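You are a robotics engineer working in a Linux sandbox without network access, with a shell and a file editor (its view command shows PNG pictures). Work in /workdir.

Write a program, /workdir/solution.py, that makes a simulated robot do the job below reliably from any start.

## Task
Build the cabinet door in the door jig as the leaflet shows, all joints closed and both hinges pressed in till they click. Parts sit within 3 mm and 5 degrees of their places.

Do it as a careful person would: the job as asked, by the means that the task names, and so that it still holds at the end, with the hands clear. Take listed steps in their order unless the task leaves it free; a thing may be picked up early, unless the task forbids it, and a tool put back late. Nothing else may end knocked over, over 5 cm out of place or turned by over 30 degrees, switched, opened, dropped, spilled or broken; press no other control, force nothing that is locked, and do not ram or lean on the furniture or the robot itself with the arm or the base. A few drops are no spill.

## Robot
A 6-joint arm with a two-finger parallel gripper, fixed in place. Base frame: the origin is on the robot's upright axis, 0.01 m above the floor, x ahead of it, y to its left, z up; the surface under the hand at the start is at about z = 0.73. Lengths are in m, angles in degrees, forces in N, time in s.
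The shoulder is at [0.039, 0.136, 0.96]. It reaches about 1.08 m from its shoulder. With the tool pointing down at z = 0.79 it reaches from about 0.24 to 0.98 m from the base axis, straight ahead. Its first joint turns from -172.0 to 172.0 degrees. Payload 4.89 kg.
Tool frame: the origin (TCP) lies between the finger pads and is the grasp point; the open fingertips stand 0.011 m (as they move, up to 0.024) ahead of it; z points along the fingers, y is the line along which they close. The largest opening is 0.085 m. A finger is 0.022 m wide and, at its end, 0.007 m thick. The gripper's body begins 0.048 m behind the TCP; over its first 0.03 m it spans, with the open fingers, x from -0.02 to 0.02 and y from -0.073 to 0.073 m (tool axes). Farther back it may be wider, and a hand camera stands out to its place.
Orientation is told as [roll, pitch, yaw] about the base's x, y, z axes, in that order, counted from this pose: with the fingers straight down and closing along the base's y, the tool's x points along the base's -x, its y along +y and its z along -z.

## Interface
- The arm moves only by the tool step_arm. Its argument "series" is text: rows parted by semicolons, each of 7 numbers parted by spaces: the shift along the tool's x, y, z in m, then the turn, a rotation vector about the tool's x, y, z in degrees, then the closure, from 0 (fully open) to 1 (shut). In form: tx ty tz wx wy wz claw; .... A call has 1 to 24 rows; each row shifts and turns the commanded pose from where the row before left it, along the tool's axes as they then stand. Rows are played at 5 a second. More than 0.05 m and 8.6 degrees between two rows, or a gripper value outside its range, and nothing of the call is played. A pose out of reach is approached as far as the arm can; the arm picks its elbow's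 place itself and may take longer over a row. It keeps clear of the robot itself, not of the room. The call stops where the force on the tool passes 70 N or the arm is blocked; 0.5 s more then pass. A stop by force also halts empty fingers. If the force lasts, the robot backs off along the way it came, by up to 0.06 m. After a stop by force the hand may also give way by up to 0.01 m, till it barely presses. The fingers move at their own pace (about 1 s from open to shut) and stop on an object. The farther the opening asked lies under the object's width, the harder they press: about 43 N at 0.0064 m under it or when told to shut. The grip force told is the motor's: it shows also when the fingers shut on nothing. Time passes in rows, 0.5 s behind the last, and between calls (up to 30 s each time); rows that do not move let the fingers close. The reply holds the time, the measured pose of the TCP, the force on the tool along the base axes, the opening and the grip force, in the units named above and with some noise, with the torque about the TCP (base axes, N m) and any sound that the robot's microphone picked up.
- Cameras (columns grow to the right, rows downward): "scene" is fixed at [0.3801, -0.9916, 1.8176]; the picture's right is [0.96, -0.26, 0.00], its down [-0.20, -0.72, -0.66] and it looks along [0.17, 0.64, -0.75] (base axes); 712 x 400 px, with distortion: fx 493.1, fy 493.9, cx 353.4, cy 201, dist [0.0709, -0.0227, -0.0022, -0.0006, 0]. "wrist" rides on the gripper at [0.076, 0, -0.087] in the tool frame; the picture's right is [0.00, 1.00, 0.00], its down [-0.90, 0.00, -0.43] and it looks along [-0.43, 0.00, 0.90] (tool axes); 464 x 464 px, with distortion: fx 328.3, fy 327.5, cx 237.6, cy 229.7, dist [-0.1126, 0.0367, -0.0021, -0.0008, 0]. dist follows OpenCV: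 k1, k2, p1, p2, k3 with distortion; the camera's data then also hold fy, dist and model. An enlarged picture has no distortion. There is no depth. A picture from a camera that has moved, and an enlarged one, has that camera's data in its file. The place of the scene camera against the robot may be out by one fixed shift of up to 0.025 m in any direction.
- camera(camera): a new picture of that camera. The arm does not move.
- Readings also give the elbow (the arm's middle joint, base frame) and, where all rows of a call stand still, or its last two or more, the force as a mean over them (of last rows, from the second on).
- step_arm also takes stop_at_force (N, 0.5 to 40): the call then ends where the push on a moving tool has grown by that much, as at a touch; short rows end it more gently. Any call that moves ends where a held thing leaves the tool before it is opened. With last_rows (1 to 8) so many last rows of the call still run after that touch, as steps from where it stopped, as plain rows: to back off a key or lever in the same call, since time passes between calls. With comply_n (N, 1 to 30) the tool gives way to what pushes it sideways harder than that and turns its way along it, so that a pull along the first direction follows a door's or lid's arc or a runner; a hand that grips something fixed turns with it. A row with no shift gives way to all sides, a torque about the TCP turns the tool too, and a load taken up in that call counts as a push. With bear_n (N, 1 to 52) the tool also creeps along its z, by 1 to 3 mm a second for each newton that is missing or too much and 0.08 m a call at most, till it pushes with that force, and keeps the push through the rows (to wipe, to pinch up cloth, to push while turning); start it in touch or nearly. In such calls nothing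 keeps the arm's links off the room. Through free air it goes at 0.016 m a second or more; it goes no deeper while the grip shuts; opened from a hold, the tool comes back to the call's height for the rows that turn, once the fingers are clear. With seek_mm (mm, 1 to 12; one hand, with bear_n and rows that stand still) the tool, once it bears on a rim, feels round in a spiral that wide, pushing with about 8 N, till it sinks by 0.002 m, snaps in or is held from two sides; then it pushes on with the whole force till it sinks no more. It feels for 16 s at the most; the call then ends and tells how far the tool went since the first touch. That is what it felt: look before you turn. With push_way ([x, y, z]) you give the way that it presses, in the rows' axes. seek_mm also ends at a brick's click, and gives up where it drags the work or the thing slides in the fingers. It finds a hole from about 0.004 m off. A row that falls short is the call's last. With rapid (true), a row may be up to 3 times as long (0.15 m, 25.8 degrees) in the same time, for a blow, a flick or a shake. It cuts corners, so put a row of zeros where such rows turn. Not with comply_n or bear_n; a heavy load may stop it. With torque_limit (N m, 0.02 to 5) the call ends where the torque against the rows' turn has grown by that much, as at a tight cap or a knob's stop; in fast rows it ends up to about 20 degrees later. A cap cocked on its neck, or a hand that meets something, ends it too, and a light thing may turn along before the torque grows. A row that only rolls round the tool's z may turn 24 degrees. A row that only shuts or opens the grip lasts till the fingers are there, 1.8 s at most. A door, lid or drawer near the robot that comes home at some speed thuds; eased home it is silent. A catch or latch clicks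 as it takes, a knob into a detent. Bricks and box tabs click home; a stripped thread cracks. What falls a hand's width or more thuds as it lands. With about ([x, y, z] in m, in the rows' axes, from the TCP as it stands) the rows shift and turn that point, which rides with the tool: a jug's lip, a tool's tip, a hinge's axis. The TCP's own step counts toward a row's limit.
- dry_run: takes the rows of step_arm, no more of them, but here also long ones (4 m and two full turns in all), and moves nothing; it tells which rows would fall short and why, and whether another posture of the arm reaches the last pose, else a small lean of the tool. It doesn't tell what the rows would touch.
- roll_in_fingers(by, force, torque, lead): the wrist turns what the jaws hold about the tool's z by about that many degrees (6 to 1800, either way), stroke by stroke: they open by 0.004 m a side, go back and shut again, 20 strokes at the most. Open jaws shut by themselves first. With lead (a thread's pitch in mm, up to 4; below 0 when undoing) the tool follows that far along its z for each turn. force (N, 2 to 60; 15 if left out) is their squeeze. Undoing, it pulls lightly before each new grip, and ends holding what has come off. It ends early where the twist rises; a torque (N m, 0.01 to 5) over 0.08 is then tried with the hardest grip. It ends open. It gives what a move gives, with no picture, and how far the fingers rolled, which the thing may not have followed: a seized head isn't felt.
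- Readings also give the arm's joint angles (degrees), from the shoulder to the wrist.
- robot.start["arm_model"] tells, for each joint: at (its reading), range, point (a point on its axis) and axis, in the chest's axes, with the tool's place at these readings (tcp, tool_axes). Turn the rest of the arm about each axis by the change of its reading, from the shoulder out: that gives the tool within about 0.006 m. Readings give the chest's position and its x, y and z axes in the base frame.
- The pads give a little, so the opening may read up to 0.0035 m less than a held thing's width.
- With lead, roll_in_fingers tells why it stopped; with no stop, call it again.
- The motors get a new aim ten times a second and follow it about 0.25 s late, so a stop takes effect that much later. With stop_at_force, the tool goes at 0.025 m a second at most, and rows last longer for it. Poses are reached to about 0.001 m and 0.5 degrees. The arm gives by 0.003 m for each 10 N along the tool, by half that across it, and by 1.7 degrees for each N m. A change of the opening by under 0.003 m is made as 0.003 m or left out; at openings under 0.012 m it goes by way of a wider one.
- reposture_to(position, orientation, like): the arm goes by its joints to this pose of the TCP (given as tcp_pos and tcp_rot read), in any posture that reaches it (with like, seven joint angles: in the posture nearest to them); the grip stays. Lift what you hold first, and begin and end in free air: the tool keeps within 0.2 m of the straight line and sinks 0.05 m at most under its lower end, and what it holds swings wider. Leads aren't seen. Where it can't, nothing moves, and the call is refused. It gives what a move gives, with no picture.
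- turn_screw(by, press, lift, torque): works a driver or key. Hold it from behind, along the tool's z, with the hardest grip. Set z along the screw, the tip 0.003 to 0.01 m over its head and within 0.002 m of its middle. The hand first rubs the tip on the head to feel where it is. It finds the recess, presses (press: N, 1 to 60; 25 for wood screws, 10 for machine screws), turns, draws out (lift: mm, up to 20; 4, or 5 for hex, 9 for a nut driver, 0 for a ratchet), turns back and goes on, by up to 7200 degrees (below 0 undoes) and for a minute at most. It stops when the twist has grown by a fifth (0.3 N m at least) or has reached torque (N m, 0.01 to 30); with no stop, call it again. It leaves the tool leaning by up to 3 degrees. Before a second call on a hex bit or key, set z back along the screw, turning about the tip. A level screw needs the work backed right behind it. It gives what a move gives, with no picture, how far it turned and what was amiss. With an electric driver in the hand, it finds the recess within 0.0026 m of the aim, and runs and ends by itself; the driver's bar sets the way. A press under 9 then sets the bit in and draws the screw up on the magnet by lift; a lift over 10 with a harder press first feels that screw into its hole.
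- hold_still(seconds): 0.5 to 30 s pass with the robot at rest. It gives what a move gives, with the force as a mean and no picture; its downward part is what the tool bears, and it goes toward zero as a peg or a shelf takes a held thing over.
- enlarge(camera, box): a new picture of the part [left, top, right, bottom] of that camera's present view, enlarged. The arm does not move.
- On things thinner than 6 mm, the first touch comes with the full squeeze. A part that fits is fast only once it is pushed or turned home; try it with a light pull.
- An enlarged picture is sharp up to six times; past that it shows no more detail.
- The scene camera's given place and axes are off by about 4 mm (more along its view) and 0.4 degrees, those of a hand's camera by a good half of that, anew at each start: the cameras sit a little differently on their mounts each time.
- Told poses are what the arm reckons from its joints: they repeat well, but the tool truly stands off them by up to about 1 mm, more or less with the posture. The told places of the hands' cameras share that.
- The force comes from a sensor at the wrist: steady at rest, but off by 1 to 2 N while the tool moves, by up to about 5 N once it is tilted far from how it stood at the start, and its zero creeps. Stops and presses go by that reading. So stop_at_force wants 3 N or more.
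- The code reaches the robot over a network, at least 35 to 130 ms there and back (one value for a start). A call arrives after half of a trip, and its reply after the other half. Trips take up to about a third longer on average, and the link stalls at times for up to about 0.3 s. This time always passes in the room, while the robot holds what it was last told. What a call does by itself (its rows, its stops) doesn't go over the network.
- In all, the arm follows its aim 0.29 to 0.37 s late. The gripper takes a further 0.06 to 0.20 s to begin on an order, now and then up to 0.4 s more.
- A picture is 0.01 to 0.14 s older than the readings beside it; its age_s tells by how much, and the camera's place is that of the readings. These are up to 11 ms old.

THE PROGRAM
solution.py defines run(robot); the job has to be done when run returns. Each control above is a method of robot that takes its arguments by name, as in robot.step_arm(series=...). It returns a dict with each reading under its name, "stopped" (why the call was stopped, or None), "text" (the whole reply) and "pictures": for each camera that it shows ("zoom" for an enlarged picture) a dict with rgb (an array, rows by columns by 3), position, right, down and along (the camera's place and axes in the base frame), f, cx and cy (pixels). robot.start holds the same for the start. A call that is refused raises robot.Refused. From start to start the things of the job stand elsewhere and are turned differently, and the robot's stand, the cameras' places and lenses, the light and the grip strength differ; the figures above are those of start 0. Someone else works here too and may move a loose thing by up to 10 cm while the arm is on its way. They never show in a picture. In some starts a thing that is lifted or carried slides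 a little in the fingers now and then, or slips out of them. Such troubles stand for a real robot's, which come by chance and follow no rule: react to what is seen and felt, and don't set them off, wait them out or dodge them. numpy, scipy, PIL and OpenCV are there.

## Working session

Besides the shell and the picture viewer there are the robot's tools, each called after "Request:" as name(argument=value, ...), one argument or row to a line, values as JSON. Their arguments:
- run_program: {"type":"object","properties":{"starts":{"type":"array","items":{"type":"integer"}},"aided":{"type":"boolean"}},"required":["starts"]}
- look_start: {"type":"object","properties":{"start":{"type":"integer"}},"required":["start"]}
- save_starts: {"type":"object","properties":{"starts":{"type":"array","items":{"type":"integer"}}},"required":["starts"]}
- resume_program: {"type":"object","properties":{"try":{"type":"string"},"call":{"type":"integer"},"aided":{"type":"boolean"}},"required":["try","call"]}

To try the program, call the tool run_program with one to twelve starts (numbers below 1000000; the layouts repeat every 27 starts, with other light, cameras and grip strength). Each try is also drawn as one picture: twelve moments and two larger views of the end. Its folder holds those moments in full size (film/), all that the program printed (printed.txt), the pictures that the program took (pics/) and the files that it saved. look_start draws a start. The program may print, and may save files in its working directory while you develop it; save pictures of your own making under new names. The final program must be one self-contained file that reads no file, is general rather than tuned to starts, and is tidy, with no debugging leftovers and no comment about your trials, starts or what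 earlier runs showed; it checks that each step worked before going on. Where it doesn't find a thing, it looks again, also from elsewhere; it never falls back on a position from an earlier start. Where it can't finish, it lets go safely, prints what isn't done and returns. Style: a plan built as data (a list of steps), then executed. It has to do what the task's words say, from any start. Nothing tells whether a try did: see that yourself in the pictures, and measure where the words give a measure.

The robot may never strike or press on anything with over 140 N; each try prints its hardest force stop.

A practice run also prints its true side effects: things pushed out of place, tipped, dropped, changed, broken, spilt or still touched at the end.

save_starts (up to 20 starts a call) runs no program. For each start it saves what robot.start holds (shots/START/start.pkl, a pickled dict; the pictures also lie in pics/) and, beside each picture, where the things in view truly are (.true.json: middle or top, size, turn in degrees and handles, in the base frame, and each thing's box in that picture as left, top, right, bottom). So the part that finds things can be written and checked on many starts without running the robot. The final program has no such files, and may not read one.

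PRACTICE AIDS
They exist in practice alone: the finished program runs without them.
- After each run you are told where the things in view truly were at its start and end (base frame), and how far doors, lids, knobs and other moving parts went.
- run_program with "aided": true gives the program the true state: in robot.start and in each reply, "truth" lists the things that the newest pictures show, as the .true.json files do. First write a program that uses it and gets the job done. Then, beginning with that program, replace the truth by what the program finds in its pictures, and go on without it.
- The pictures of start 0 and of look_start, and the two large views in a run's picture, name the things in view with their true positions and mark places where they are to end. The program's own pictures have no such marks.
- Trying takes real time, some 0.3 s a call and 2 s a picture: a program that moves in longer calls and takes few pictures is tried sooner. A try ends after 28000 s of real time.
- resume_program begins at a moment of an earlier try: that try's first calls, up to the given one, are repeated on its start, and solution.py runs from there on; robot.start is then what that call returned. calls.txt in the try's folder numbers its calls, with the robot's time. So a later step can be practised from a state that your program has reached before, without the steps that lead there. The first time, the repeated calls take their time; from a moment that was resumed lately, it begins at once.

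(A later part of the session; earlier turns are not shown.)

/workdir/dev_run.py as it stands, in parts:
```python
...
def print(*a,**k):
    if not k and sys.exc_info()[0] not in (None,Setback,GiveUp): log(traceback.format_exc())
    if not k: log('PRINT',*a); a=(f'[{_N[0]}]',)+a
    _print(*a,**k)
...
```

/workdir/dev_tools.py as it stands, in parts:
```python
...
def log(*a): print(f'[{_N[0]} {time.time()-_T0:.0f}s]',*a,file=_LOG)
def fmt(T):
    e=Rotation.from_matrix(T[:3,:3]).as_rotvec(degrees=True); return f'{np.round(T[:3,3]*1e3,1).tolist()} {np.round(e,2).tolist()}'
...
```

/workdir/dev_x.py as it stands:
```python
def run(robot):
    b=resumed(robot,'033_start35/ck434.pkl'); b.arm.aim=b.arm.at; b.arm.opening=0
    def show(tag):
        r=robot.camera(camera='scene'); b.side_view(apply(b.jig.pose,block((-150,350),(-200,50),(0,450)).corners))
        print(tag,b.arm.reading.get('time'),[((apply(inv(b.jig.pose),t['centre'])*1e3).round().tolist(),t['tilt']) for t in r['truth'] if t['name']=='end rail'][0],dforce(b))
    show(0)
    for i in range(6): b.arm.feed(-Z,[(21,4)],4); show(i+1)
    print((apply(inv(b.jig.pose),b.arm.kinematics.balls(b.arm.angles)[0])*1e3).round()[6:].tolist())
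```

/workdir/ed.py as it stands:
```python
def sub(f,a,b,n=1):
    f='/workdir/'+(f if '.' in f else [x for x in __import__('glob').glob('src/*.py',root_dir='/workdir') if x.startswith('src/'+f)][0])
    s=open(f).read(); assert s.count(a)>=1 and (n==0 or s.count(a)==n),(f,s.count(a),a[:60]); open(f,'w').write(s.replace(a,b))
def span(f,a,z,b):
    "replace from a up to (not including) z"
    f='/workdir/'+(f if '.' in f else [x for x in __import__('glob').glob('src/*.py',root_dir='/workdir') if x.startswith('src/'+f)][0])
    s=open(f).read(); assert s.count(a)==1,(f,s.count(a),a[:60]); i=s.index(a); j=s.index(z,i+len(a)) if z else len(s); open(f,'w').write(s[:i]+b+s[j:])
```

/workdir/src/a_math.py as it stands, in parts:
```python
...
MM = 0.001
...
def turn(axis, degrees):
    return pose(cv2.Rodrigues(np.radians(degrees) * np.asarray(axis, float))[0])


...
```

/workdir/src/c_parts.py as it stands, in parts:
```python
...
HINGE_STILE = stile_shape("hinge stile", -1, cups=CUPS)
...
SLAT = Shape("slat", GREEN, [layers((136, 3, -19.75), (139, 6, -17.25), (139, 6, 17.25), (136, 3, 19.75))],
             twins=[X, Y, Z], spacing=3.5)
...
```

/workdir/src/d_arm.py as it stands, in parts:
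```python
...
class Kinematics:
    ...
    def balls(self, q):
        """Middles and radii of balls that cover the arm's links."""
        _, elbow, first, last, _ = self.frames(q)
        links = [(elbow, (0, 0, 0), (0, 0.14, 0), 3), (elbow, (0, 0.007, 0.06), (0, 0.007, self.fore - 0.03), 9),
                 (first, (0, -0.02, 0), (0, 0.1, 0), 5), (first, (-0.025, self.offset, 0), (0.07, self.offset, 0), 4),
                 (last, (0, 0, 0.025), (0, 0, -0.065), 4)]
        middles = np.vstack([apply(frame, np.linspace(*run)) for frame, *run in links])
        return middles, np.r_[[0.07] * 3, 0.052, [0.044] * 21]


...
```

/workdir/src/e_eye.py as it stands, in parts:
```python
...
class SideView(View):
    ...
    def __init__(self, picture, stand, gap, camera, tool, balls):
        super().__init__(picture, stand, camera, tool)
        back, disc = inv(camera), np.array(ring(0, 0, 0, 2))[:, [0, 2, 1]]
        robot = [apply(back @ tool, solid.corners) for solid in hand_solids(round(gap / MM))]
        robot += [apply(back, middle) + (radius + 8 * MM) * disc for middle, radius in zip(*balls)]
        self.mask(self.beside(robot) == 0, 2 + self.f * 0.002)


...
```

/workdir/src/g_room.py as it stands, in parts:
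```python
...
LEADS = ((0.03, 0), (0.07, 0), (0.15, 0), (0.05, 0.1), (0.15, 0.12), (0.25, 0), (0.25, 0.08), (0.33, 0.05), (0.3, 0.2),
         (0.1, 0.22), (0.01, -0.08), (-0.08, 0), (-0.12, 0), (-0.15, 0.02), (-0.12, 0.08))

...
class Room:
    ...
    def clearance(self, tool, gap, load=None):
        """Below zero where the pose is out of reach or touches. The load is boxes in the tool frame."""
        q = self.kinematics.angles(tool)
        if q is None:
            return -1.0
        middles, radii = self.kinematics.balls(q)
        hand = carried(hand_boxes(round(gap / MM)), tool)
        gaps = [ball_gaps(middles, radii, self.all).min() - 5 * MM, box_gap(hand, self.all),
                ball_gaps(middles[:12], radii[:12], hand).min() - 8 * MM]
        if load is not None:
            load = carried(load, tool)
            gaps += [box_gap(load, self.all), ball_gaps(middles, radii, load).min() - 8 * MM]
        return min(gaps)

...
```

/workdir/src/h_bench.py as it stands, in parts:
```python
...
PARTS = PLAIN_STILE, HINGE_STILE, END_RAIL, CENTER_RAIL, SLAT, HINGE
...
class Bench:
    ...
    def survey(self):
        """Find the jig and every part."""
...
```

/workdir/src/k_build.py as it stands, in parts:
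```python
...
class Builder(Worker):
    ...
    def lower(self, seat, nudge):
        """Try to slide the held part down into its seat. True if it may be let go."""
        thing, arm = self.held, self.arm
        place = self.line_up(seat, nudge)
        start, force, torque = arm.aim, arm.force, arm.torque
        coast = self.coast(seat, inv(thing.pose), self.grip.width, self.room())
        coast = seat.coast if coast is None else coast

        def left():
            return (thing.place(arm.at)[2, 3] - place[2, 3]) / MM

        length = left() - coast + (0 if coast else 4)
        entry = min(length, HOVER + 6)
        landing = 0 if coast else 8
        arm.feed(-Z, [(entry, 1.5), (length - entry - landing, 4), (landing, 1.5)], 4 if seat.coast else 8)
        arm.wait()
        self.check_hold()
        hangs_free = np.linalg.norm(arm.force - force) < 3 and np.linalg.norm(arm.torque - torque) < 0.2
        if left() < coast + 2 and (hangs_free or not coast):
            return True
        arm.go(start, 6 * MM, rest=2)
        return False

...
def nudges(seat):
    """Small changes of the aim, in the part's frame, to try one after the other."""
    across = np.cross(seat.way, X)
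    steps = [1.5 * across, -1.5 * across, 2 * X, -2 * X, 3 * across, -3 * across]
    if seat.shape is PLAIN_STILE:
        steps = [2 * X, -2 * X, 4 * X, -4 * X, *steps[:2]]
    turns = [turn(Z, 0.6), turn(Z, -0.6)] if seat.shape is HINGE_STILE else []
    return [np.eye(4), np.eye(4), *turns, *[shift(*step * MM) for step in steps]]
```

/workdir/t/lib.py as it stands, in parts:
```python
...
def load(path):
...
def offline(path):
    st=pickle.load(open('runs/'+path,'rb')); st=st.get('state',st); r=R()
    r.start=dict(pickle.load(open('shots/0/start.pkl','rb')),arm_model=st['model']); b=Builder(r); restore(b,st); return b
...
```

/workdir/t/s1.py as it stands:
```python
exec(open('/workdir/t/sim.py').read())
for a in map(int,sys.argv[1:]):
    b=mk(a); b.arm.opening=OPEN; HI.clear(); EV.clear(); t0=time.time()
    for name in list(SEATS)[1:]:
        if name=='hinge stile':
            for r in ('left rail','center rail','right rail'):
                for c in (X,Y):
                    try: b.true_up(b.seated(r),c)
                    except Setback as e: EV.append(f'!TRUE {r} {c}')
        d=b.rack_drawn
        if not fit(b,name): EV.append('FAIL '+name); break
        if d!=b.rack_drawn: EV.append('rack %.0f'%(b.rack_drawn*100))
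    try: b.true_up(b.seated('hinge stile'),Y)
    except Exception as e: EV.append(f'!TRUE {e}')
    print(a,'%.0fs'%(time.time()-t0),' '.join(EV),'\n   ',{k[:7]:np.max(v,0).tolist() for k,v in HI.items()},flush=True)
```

```bash
cd /workdir && cat > /tmp/e.py <<'E'
from ed import *
sub('d','np.r_[[0.07] * 3, 0.052, [0.044] * 21]','np.r_[[0.07] * 3, [0.052] * 11, [0.045] * 11]')
sub('g','radii[:12], hand).min() - 8 * MM]','radii[:12], hand).min()]')
sub('g','radii, load).min() - 8 * MM]','radii, load).min() - 4 * MM]')
sub('e','(radius + 8 * MM)','(radius + 5 * MM)')
sub('g','(-0.12, 0.08))','(-0.12, 0.08), (-0.13, 0.13))')
sub('k','if left() < coast + 2 and (hangs_free or not coast):','if left() < max(coast + 2, 4.5) and (hangs_free or not coast):')
sub('k','''    turns = [turn(Z, 0.6), turn(Z, -0.6)] if seat.shape is HINGE_STILE else []
''','''    turns = [turn(Z, angle) for angle in {HINGE_STILE: (0.6, -0.6), SLAT: (1.5, -1.5)}.get(seat.shape, ())]
''')
E
PYTHONPATH=. python3 /tmp/e.py
cat > t/c2.py <<'E'
exec(open('/workdir/t/lib.py').read())
def errs(b):
    E=[]
    for t in b.things:
        n={'slat':'door slat'}.get(t.shape.name,t.shape.name); c=[x['centre'] for x in _TRUTH.values() if x['name']==n]
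        if c and t.shape in PARTS: E.append(min((t.middle-x for x in c),key=np.linalg.norm)*1e3)
    E=np.array(E); E=E[np.abs(E).max(1)<8]; return 'mean %s sd %s mount %s'%(E.mean(0).round(1),E.std(0).round(1),fmt(b.eye.mount))
if len(sys.argv)>1:
  for run in sys.argv[1:]:
    d=pickle.load(open(f'{run}/survey.pkl','rb')); _TRUTH.clear(); _TRUTH.update({(t['name'],tuple(t['centre'])):t for t in d['start']['truth']})
    b=offline(run[5:]+'/survey.pkl'); m=re.search(r'true plain stile (\[.*?\])',open(run+'/log.txt').read()); print(run[-2:],errs(b),m and m[1])
E
python3 t/c2.py runs/04[01]_* | sed 's/, /,/g; s/  */ /g'
```

```text
54 mean [-0.3 -0.6 0.8] sd [0.4 0.4 1. ] mount [-0.3,1.6,-2.3] [-0.19,-0.14,-0.27] [-1.3,0.3,24.7]
55 mean [-0.2 1.1 0.2] sd [0.2 0.4 0.4] mount [1.3,-0.1,-2.6] [0.05,0.01,0.06] [0.5,1.1,25.3]
61 mean [-0.1 0.4 2. ] sd [0.4 0.5 0.8] mount [2.9,-0.4,-2.8] [-0.04,0.01,-0.1] [-0.6,0.3,23.2]
66 mean [0.2 0.2 0.8] sd [0.4 0.5 0.7] mount [-0.4,-0.2,2.4] [0.08,-0.02,0.08] [-0.7,0.1,24.6]
67 mean [0.1 0.5 0.1] sd [0.3 0.5 0.7] mount [-0.0,2.5,-2.5] [-0.07,-0.1,-0.22] [-0.2,0.6,25.2]
68 mean [0.6 0.5 0.1] sd [0.3 0.4 0.4] mount [-2.5,-0.0,-2.0] [-0.28,0.16,-0.41] [0.1,-0.7,25.1]
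69 mean [ 0.2 -0.1 -0.1] sd [0.4 0.7 0.7] mount [0.4,-0.6,-1.6] [0.03,0.04,-0.13] [0.4,0.5,25.7]
70 mean [-0.2 0.4 0.5] sd [0.4 0.4 0.7] mount [-0.1,-1.0,4.6] [0.12,0.09,0.06] [-0.2,0.5,24.7]
56 mean [0.5 0.3 0.4] sd [0.3 0.3 0.4] mount [-0.8,-0.1,4.1] [-0.18,0.11,-0.04] [-0.2,-0.5,24.8]
57 mean [0.1 0. 0.6] sd [0.3 0.4 0.8] mount [-0.1,0.3,-0.9] [0.1,0.12,-0.03] [-0.2,0.1,25.1]
58 mean [0.1 0.5 1.1] sd [0.3 0.5 1.1] mount [-1.1,3.7,-3.0] [-0.16,-0.36,0.1] [0.1,0.5,24.1]
59 mean [-0.4 -1.3 0.5] sd [0.6 0.4 0.9] mount [-1.5,1.3,-3.3] [0.13,-0.05,-0.0] [-2.2,0.1,24.7]
60 mean [ 0.5 -1.4 1.8] sd [0.9 0.5 1.1] mount [-1.2,1.1,-8.3] [0.01,-0.26,0.12] [-1.8,-0.4,24.4]
62 mean [-0.3 0.4 1.5] sd [0.3 0.5 0.4] mount [-0.1,-0.1,0.3] [0.16,-0.18,0.02] [-0.2,0.2,24.0]
63 mean [ 0.6 0.7 -0.1] sd [0.2 0.4 1. ] mount [2.4,-1.3,0.0] [0.18,-0.14,0.02] [-0.2,-0.1,26.4]
64 mean [-0.3 0.8 0.5] sd [0.6 0.8 0.6] mount [1.1,2.9,1.6] [0.22,-0.03,-0.0] [-0.1,1.1,24.7]
```

```bash
cd /workdir && ls && wc -l src/*.py && cat build.sh
```

```text
bak
build.sh
dev_drop.py
dev_run.py
dev_survey.py
dev_sweep.py
dev_tools.py
dev_x.py
ed.py
ex_base.py
lg.sh
log.txt
mont.py
pc.py
pics
resume.txt
runs
shots
solution.py
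src
start0
t
   101 src/a_math.py
   124 src/b_shapes.py
   174 src/c_parts.py
   182 src/d_arm.py
   286 src/e_eye.py
   111 src/f_find.py
   125 src/g_room.py
   375 src/h_bench.py
    60 src/i_grips.py
   346 src/j_hands.py
   414 src/k_build.py
    37 src/l_plan.py
  2335 total
#!/bin/bash
# usage: build.sh            -> final program
#        build.sh dev_x.py   -> sources + dev tools + that run file
cd /workdir
if [ -z "$1" ]; then cat src/*.py > solution.py; else cat src/*.py dev_tools.py "$@" > solution.py; fi
python3 -c "import ast;ast.parse(open('solution.py').read())" && wc -l solution.py
```

```bash
cd /workdir && ./build.sh && (time python3 t/s1.py 0 5 7 8 13) 2>&1 | tail -20 | cut -c1-220
```

```text
2335 solution.py
0 73s er 7 aside ps 0 cr 5 er 0 er 3 ss 1 ss 0 ss 0 ss 0 ss 1 ss 0 ss 0 ss 0 hs 0 ch 0 ch 2 
    {'end rai': [23, 34, -8, 1], 'plain s': [11, 6, -16, 0], 'center ': [21, 44, -7, 2], 'slat': [34, 38, -3, 3], 'hinge s': [31, 18, -7, 1], 'cup hin': [23, 28, -4, 1]}
5 52s er 0 aside ps 0 cr 1 er 0 er 0 ss 0 ss 1 rack 3 ss 0 ss 0 rack 0 ss 0 ss 0 ss 1 ss 0 ss 0 ss 0 hs 0 ch 0 ch 4 
    {'end rai': [23, 34, -9, 2], 'plain s': [11, 6, -15, 0], 'center ': [23, 27, -12, 1], 'slat': [32, 37, -3, 3], 'hinge s': [31, 18, -5, 1], 'cup hin': [28, 40, -4, 2]}
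7 62s ch 0 aside er 9 aside ps 0 cr 0 er 5 er 3 ss 0 ss 1 rack 11 ss 0 ss 0 ss 0 ss 0 rack 0 ss 1 ss 0 ss 0 ss 0 hs 0 ch 1 ch 2 
    {'cup hin': [23, 36, -4, 1], 'end rai': [23, 53, -4, 5], 'plain s': [15, 35, -16, 1], 'center ': [23, 34, -11, 1], 'slat': [34, 19, -5, 1], 'hinge s': [31, 18, -3, 1]}
8 50s ps 0 cr 2 er 2 er 2 ss 0 ss 1 rack 6 ss 0 ss 0 ss 0 rack 0 ss 0 ss 1 ss 0 ss 0 ss 0 hs 0 ch 1 ch 3 
    {'plain s': [11, 33, -16, 1], 'center ': [23, 34, -10, 1], 'end rai': [23, 27, -6, 1], 'slat': [32, 37, -3, 2], 'hinge s': [31, 18, -6, 1], 'cup hin': [23, 51, -7, 2]}
13 80s er 0 aside er 6 aside ps 0 cr 4 er 0 er 0 aside er 0 ss 0 ss 3 rack 5 ss 0 ss 2 rack 0 ss 0 ss 0 ss 1 ss 0 ss 0 ss 0 hs 0 ch 2 ch 6 aside ch 4 
    {'end rai': [23, 28, -3, 1], 'plain s': [11, 33, -14, 1], 'center ': [23, 39, -9, 1], 'slat': [32, 44, -3, 2], 'hinge s': [31, 20, -5, 1], 'cup hin': [23, 36, -4, 1]}

real	5m19.308s
user	5m18.444s
sys	0m0.119s
```

```bash
cd /workdir && cat src/l_plan.py src/k_build.py
```

```text
# ---------------------------------------------------------------- the plan

Step = namedtuple("Step", "title action arguments")
TRIES = 20
PLAN = [
    Step("find the jig and the parts", Builder.survey, ()),
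    *[Step(f"fit the {name}", Builder.install, (name,)) for name in list(SEATS)[1:]],
    Step("check the door", Builder.check_door, ()),
    Step("take the hand away", Builder.stand_clear, ()),
]
RETREAT = [Step("put down what is held", Builder.put_back, ()), PLAN[-1]]


def carry_out(builder, step, tries):
    """True once the step has worked."""
    for attempt in range(tries):
        try:
            if attempt:
                builder.recover()
            step.action(builder, *step.arguments)
            return True
        except (Setback, GiveUp, builder.robot.Refused, ValueError, LookupError, ArithmeticError, cv2.error) as why:
            print(f"{step.title}: {why}")
            if isinstance(why, GiveUp):
                break
    return False


def run(robot):
    builder = Builder(robot)
    for index, step in enumerate(PLAN):
        if not carry_out(builder, step, TRIES):
            for last_step in RETREAT:
                carry_out(builder, last_step, 1)
            print("Not done: " + "; ".join(left.title for left in PLAN[index:]))
            return
    print("The door is built.")
# ---------------------------------------------------------------- building

HOVER = 5
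FAIR_COST = 6
DOOR_GIVE = shift(y=0.036) @ turn(X, -7)
LEANS = np.arange(-3.6, 3.7, 0.2)


class Builder(Worker):
    """Puts the parts into their seats."""

    def __init__(self, robot):
        super().__init__(robot)
        self.target = None

    def seated(self, name):
        return next((thing for thing in self.things if thing.seat is SEATS[name]), None)

    # ---- fetching

    def coast(self, seat, grip_tool, gap, room):
        """How far (mm) before the seat the hand has to stop with this grip, or None if that is too far."""
        place, way = self.jig.pose @ seat.pose, self.jig.pose[:3, :3] @ seat.way
        for left in (*np.arange(0, seat.coast, 4), seat.coast):
            last = moved(place, -way * left * MM) @ grip_tool
            beyond = moved(last, way * (4 if left < seat.coast else 0) * MM)
            if room.passes([beyond, last @ shift(z=-0.025), last @ shift(z=-0.05)], gap + 5 * MM, None, 1 * MM):
                return left
        return None

    def into(self, seat, thing):
        """The goal_for of best_hold for a seat. Grips that keep the joint out of the camera's sight cost more."""
        place, way = self.jig.pose @ seat.pose, self.jig.pose[:3, :3] @ seat.way
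        joint = apply(self.jig.pose, np.mean(list(seat.joints.values()), 0) * MM)
        room = self.room(without=[thing])

        def goal_for(grip):
            hovers = [moved(place, -way * (seat.stroke + out) * MM) @ grip.tool for out in (HOVER, 25)]
            left = self.coast(seat, grip.tool, grip.width, room) if room.passes(hovers, grip.width, None, 2 * MM) else None
            if left is None or seat.shape is HINGE and self.arm.kinematics.angles(place @ DOOR_GIVE @ grip.tool, 2) is None:
                return None
            sight = unit(apply(inv(hovers[0] @ CAMERA), joint))[1]
            if seat.shape in (PLAIN_STILE, HINGE_STILE, HINGE):
                blind = grip.tool[:3, 0] @ grip.tool[:3, 3] > 0.01
            else:
                blind = ramp(sight, 0.3, 0.5) + ramp(-sight, 0.45, 0.6)
            return self.strain(hovers[0]) + 3 * blind + left / 100, place

        return remembered(goal_for)

    def goals(self, thing):
        """The goal_for of each empty seat that the thing fits, and of the detours to it."""
        seats = [seat for seat in SEATS.values() if seat.shape is thing.shape and not self.seated(seat.name)]
        return [self.into(seat, thing) for seat in seats[:2] + DETOURS.get(thing.shape, [])]

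    def asides(self, thing, limit=np.inf):
        """The goal_for for laying the thing where it can be taken on at a cost under the limit.

        With no limit, two more follow, each for laying it where the one before can take it.
        """
        goals, places = self.goals(thing), self.free_places(thing)
        for _ in range(1 if limit < np.inf else 3):
            holds = [[self.best_hold(thing, goal_for, place, limit=2 * FAIR_COST) for goal_for in goals] for place in places]
            rated = [(np.mean([hold.cost if hold else 2 * FAIR_COST for hold in row]), place)
                     for row, place in zip(holds, places) if any(row)]
            goals = [self.onto(thing, sorted((pair for pair in rated if pair[0] < limit), key=lambda pair: pair[0]))]
            yield goals[0]

    def move_aside(self, thing, limit=np.inf, waiting=()):
        """(part, hold) for laying the thing aside, or for first laying aside what hinders that; or None."""
        hindering = self.covering(thing.shape, thing.pose, but=thing)
        if not set(hindering) - set(waiting) and self.laid_aside.count(thing) < 6 and self.best_hold(thing):
            for goal_for in self.asides(thing, limit):
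                if hold := self.best_hold(thing, goal_for):
                    return thing, hold
        gaps = {other: box_gap(boxes_of(thing), boxes_of(other)) for other in self.strays(*SMALL_PARTS) if other is not thing}
        for other in hindering + [other for other in sorted(gaps, key=gaps.get) if gaps[other] < 0.02]:
            if other not in waiting and (move := self.move_aside(other, waiting=(thing, *waiting))):
                return move
        return None

    def door_gap(self, part):
        return box_gap(boxes_of(part), boxes((DOOR.solids, self.jig.pose)), 0.1)

    def cramped(self, part, limit):
        """Whether the part lies where the door will stand, or where taking it past the door will cost over the limit."""
        def cost(*extra):
            hold = self.best_hold(part, extra=extra)
            return hold.cost if hold else np.inf

        gap = self.door_gap(part)
        return gap < 0 or (later := cost(Thing(DOOR, self.jig.pose))) >= limit and (gap < 0.1 or later > cost() + 3)

    def best_part(self, seat):
        """(part, hold) for the seat. Parts in the door's way go first, then stray slats, then the far ones."""
        def rank(choice):
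            part, hold = choice
            stray = part.shape is SLAT and part not in self.racked()
            distance = np.linalg.norm(part.middle[:2]) if part in self.racked() else 0
            return self.door_gap(part) >= 0, not stray, hold.cost - 200 * distance

        holds = [(part, self.best_hold(part, self.into(seat, part))) for part in self.loose(seat.shape)
                 if not self.covering(part.shape, part.pose, but=part)]
        return min((choice for choice in holds if choice[1]), key=rank, default=(None, None))

    def drag_free(self, thing):
        """A drag toward where the thing can be taken for its seat or to be laid aside, or None."""
        if self.laid_aside.count(thing) > 12:
            return None
        goals = self.goals(thing) + list(self.asides(thing))
        return self.best_drag(thing, lambda grip: any(goal_for(grip) for goal_for in goals) and (0, None))

    def make_room(self, seat, but):
        """(part, hold or drag) for clearing the door's room of a part, or None."""
        for part in sorted(self.strays(*SMALL_PARTS), key=lambda part: -part.middle[2]):
            in_the_way = self.door_gap(part) < 0
            if part is not but and (in_the_way or part.shape is not seat.shape and self.cramped(part, 3)):
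                if move := self.move_aside(part):
                    return move
                trapped = in_the_way or part.shape in (SLAT, HINGE) and self.cramped(part, FAIR_COST)
                if trapped and self.laid_aside.count(part) < 4 and (drag := self.drag_free(part)):
                    return part, drag
        return None

    def next_move(self, seat):
        """(part, hold or drag, the seat it goes to or None) for the next thing to do toward filling the seat."""
        choices = ((*self.best_part(target), target) for target in [seat, *DETOURS.get(seat.shape, ())])
        part, hold, target = next((choice for choice in choices if choice[1]), (None, None, None))
        if move := self.make_room(seat, but=part):
            return *move, None
        cost = hold.cost if hold else np.inf
        for other in self.strays(seat.shape) if cost > FAIR_COST else ():
            if move := self.move_aside(other, cost - 1.5):
                return *move, None
        if hold:
            return part, hold, target
        for part in self.strays(seat.shape):
            for other in self.covering(part.shape, part.pose, but=part) + [part]:
                if drag := self.drag_free(other):
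                    return other, drag, None
        return self.loose(seat.shape)[0], None, None

    def fetch(self, seat):
        """Take a part for the seat, after laying aside what is in the way or lies awkwardly."""
        if seat.shape is SLAT:
            self.slide_rack()
        seen = []
        for _ in range(30):
            thing, means, self.target = self.next_move(seat)
            if thing not in seen:
                self.refresh(thing)
                seen.append(thing)
                continue
            if means is None:
                self.lose(thing, "cannot be gripped as it lies")
            if isinstance(means, Drag):
                self.drag(thing, means)
            else:
                self.take(thing, means)
                if self.target:
                    return
                self.put_down(means.goal)
            self.laid_aside.append(thing)
            seen.clear()
        raise Setback(f"no {seat.shape.name} came to lie handy")

    # ---- lining up

    def aim_for(self, seat):
        """Where the seat is now, by the parts that receive it."""
        frames = [self.seated(name).pose @ inv(SEATS[name].pose) for name in seat.joints]
        if len(frames) == 1:
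            return frames[0] @ seat.pose
        drawn = np.array(list(seat.joints.values())) * MM
        errors = np.array([apply(inv(self.jig.pose) @ T, point) for T, point in zip(frames, drawn)]) - drawn
        slant = np.polyfit(drawn[:, 0], errors[:, 1], 1)[0]
        errors[:, 1] -= slant * (drawn[:, 0] - seat.pose[0, 3])
        return self.jig.pose @ shift(*(errors.min(0) + errors.max(0)) / 2) @ seat.pose @ turn(Z, np.degrees(slant))

    def sight_door(self, views):
        """Fit the frame built so far, and set the fixed camera's view right against the hand camera's.

        Returns what turns true poses into those that the arm reckons in this posture.
        """
        built = [thing for thing in self.things if thing.seat and thing.shape not in (SLAT, HINGE)]
        leeway = {thing: spread((0.7, 0.45, 0.2), 0.12) for thing in built} | {self.jig: FIXED}

        def lean_by(degrees):
            for thing in self.things:
                if thing.seat and thing is not self.jig:
                    thing.pose = self.jig.pose @ turn(X, degrees) @ thing.seat.pose
            return sum(self.eye.support(thing, views, self.things) for thing in built if thing.shape is HINGE_STILE)

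        lean_by(max(LEANS, key=lean_by) if self.seated("hinge stile") else 0)
        off = self.eye.fit(built, views, self.things, FINE, leeway, sway=spread(0.6, 0.1))
        camera, side = self.eye.camera(views[0]), views[-1]
        reckoned = camera @ inv(off[views[0].stand]) @ inv(camera)
        side.told = reckoned @ side.told @ off[SIDE_STAND]
        return reckoned

    def line_up(self, seat, nudge):
        """Bring the held part just before its seat, seeing it with the parts that receive it. Returns its goal."""
        thing, arm = self.held, self.arm
        way = self.jig.pose[:3, :3] @ seat.way
        drawn = np.array(list(seat.joints.values())) * MM
        tips = apply(inv(seat.pose), drawn + seat.way * seat.stroke * MM)
        tolerance = (0.8 if seat.shape is SLAT else 0.45) * MM
        for attempt in range(5):
            joints = [apply(self.jig.pose, point + block(50, 24, 40).corners) for point in drawn]
            views = self.snap(*self.bands(), *joints) + [self.side_view(np.vstack([self.held_corners(), *joints]))]
            place = self.sight_door(views) @ self.aim_for(seat) @ nudge
            self.sight_held(views)
            if seat.shape is END_RAIL and self.eye.groove_true(thing, views, self.things) < -0.5:
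                self.put_back()
                self.note_groove(thing, -thing.groove_seen - 1)
                raise Setback("the rail was held with its groove outward")
            hover = moved(place, -way * (seat.stroke + HOVER) * MM)
            miss = apply(hover, tips) - apply(thing.place(arm.at), tips)
            aside = np.linalg.norm(np.cross(miss, way), axis=1).max()
            if aside < tolerance * (1 + attempt / 3) and np.abs(miss @ way).max() < 1.5 * MM:
                break
            arm.settle(hover @ inv(thing.pose), apply(thing.pose, tips), way, 0.7 * tolerance)
            self.check_hold()
        return place

    # ---- joining

    def lower(self, seat, nudge):
        """Try to slide the held part down into its seat. True if it may be let go."""
        thing, arm = self.held, self.arm
        place = self.line_up(seat, nudge)
        start, force, torque = arm.aim, arm.force, arm.torque
        coast = self.coast(seat, inv(thing.pose), self.grip.width, self.room())
        coast = seat.coast if coast is None else coast

        def left():
            return (thing.place(arm.at)[2, 3] - place[2, 3]) / MM

        length = left() - coast + (0 if coast else 4)
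        entry = min(length, HOVER + 6)
        landing = 0 if coast else 8
        arm.feed(-Z, [(entry, 1.5), (length - entry - landing, 4), (landing, 1.5)], 4 if seat.coast else 8)
        arm.wait()
        self.check_hold()
        hangs_free = np.linalg.norm(arm.force - force) < 3 and np.linalg.norm(arm.torque - torque) < 0.2
        if left() < max(coast + 2, 4.5) and (hangs_free or not coast):
            return True
        arm.go(start, 6 * MM, rest=2)
        return False

    def press(self, seat, nudge):
        """Try to push the held hinge into its bore till it clicks, following the door as it leans back."""
        thing, arm, way = self.held, self.arm, self.jig.pose[:3, 1]
        tip = shift(y=seat.stroke * MM)
        lead = nudge @ shift(z=0.4 * MM) @ tip @ turn(X, -3.5) @ inv(tip)
        place = self.line_up(seat, lead)
        start, force, arm.heard = arm.aim, arm.force, ""

        def push():
            return (force - arm.force) @ way

        def advance(length):
            gone = ((arm.aim @ thing.pose)[:3, 3] - (start @ thing.pose)[:3, 3]) @ way + length * MM
            arm.go(moved(start @ thing.pose @ turn(X, -0.11 * push()), way * gone) @ inv(thing.pose), 2 * MM)

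        arm.feed(way, [(42, 1.5)], 5)
        if (thing.place(arm.at)[:3, 3] - place[:3, 3]) @ way > 10 * MM:
            for _ in range(24):
                if "snap" in arm.heard or push() > 48 or arm.gap < 2 * MM:
                    break
                advance(3)
        for _ in range(20):
            if push() < 1.5:
                break
            advance(-np.clip(push() / 2, 2.5, 6))
        self.check_hold()
        if "snap" in arm.heard:
            upright = self.jig.pose @ seat.pose
            upright[2, 3] = (place @ inv(lead))[2, 3]
            arm.go(upright @ inv(thing.pose), 2 * MM, rest=2, stop_at_force=8)
            return True
        arm.go(start, 3 * MM, rest=2)
        return False

    def install(self, name):
        """Fetch a part for this seat, join it and see that it sits there."""
        seat = SEATS[name]
        if not self.seated(name):
            if self.held and not self.target:
                self.put_down(self.taken_from)
            if not self.held:
                self.fetch(seat)
            thing, target, way = self.held, self.target, self.jig.pose[:3, :3] @ seat.way
            self.travel(moved(self.jig.pose @ target.pose, -way * (target.stroke + 25) * MM) @ inv(thing.pose))
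            join = self.press if seat.shape is HINGE else self.lower
            if not any(join(target, nudge) for nudge in nudges(seat)):
                self.put_back()
                for rail, closing in itertools.product(map(self.seated, seat.joints), (X, Y)):
                    if rail.shape in (END_RAIL, CENTER_RAIL):
                        self.true_up(rail, closing)
                raise Setback(f"the {name} would not go in")
            self.let_go(5 * MM if abs(self.arm.at[2, 1]) > 0.7 else 12 * MM)
            thing.pose = self.jig.pose @ target.pose
            if target is not seat:
                raise Setback(f"the {name} was set down to be gripped anew")
            thing.seat = seat
        self.inspect(self.seated(name))

    def put_back(self):
        """Put the held part down where it came from; a slat is laid flat on free bench."""
        if thing := self.held:
            places = self.free_places(thing) if thing.shape is SLAT else []
            ending = self.onto(thing, [(0, place) for place in places])(self.grip)
            self.put_down(ending[1] if ending else self.taken_from)

    # ---- checking

    def door_views(self, thing, seat, side=-Y):
        """Views of both cameras on a part of the door, with the frame round it."""
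        views = self.look_at(thing, 1, max(0.22, 1.6 * thing.shape.radius), [self.jig.pose[:3, :3] @ side])
        joints = apply(self.jig.pose, np.array(list(seat.joints.values())) * MM)
        return views + [self.side_view(np.vstack([thing.corners, joints]))]

    def sight_joined(self, thing, seat, side):
        """Whether the part is seen in its seat; and if not, where it is seen on its way there, or None."""
        views, scene = self.door_views(thing, seat, side), [other for other in self.things if other is not thing]
        home, way = self.sight_door(views) @ self.aim_for(seat), self.jig.pose[:3, :3] @ seat.way
        trials = [Thing(thing.shape, moved(home, -short * MM * way)) for short in np.arange(0, seat.stroke + 4, 4)]
        if thing.shape is SLAT:
            judge, least, lead = self.eye.topmost, 0.45, 0.3
        else:
            judge, least, lead = self.eye.joint_support, 0.53, 0.1
            for trial in trials:
                self.eye.fit([trial], views, scene, FINE, {trial: spread(1.5, 1)})
        merits = {trial: judge(trial, views, scene) for trial in trials}
        at_home = max([merits[trial] for trial in trials if mismatch(thing.shape, trial.pose, home) < 3.5 * MM], default=0)
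        best = max(trials, key=merits.get)
        return at_home > max(least, merits[best] - lead), best.pose if merits[best] > least else None

    def inspect(self, thing):
        """See that the part sits in its seat. One that stands short of it counts as loose again."""
        seat, thing.seat, self.target, places = thing.seat, None, None, []
        for side in (-Y, X - Y, -X - Y):
            at_home, place = self.sight_joined(thing, seat, unit(side))
            if at_home:
                thing.seat = seat
                return
            places += [] if place is None else [place]
        if not places:
            self.lose(thing, "is not in its seat")
        thing.pose = places[0]
        raise Setback(f"the {seat.name} has to be set in anew")

    def true_up(self, part, closing):
        """Stand a rail or the whole door upright between the fingers, closing along an axis, and press it down."""
        arm, part.pose = self.arm, self.jig.pose @ part.seat.pose
        top = part.shape.corners[part.shape.corners[:, 2] > part.shape.corners[:, 2].max() - 10 * MM]
        size = np.array([*np.ptp(top[:, :2], axis=0), np.ptp(part.shape.corners[:, 2])]) / MM
        room = self.room([part])
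        grip = next((grip for grip in pinches(np.zeros(3), size, closing, -Z, {0: 0}, either_way({0: 0, 20: 0}), {14: 0})
                     if room.passes([part.pose @ grip.tool @ shift(z=-back) for back in (0, 0.05)], grip.width + 0.03, None, MM)), None)
        if grip is None:
            raise Setback(f"the hand cannot get at the top of the {part.seat.name}")
        tool, arm.opening = part.pose @ grip.tool, grip.width + 0.03
        self.travel(tool @ shift(z=-0.05))
        arm.go(tool, 4 * MM, rest=1, stop_at_force=10)
        for opening in (grip.width + 0.02, grip.width + 0.011, grip.width + 0.006, 0):
            arm.set_opening(opening)
        arm.feed(-Z, [(15, 1.5)], 20)
        arm.wait()
        arm.go(moved(arm.aim, 0.3 * MM * max(arm.force[2], 0) * Z), 2 * MM, rest=2)
        for spare in (3, 7, 20):
            arm.set_opening(grip.width + spare * MM)
        arm.go(tool @ shift(z=-0.05), 0.01)

    def check_door(self):
        """See that the door stands upright with its joints closed; its top tells."""
        stile = self.seated("hinge stile")
        views = self.door_views(stile, stile.seat)
        reckoned = self.sight_door(views)
        seen = Thing(HINGE_STILE, reckoned @ stile.pose)
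        self.eye.fit([seen], views, [other for other in self.things if other is not stile], COARSE[3:] + FINE, {seen: spread(3, 1)})
        off = mismatch(HINGE_STILE, seen.pose, reckoned @ self.jig.pose @ stile.seat.pose)
        if off > 2 * MM:
            self.true_up(stile, Y)
            raise Setback(f"the top of the door stood {off / MM:.1f} mm out and was trued up")

    # ---- setbacks

    def recover(self):
        """Get into a state from which a step can be tried again."""
        self.arm.wait(3)
        self.check_hold()
        if self.last_seen is None:
            return
        seat = self.target and SEATS[self.target.name]
        if seat and np.linalg.norm((self.last_seen - apply(self.jig.pose @ seat.pose, seat.shape.middle))[:2]) < 0.012:
            fallen_in = Thing(seat.shape, self.jig.pose @ seat.pose)
            fallen_in.seat, self.last_seen = seat, None
            self.things.append(fallen_in)
        else:
            self.find_again()


def nudges(seat):
    """Small changes of the aim, in the part's frame, to try one after the other."""
    across = np.cross(seat.way, X)
    steps = [1.5 * across, -1.5 * across, 2 * X, -2 * X, 3 * across, -3 * across]
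    if seat.shape is PLAIN_STILE:
        steps = [2 * X, -2 * X, 4 * X, -4 * X, *steps[:2]]
    turns = [turn(Z, angle) for angle in {HINGE_STILE: (0.6, -0.6), SLAT: (1.5, -1.5)}.get(seat.shape, ())]
    return [np.eye(4), np.eye(4), *turns, *[shift(*step * MM) for step in steps]]
```

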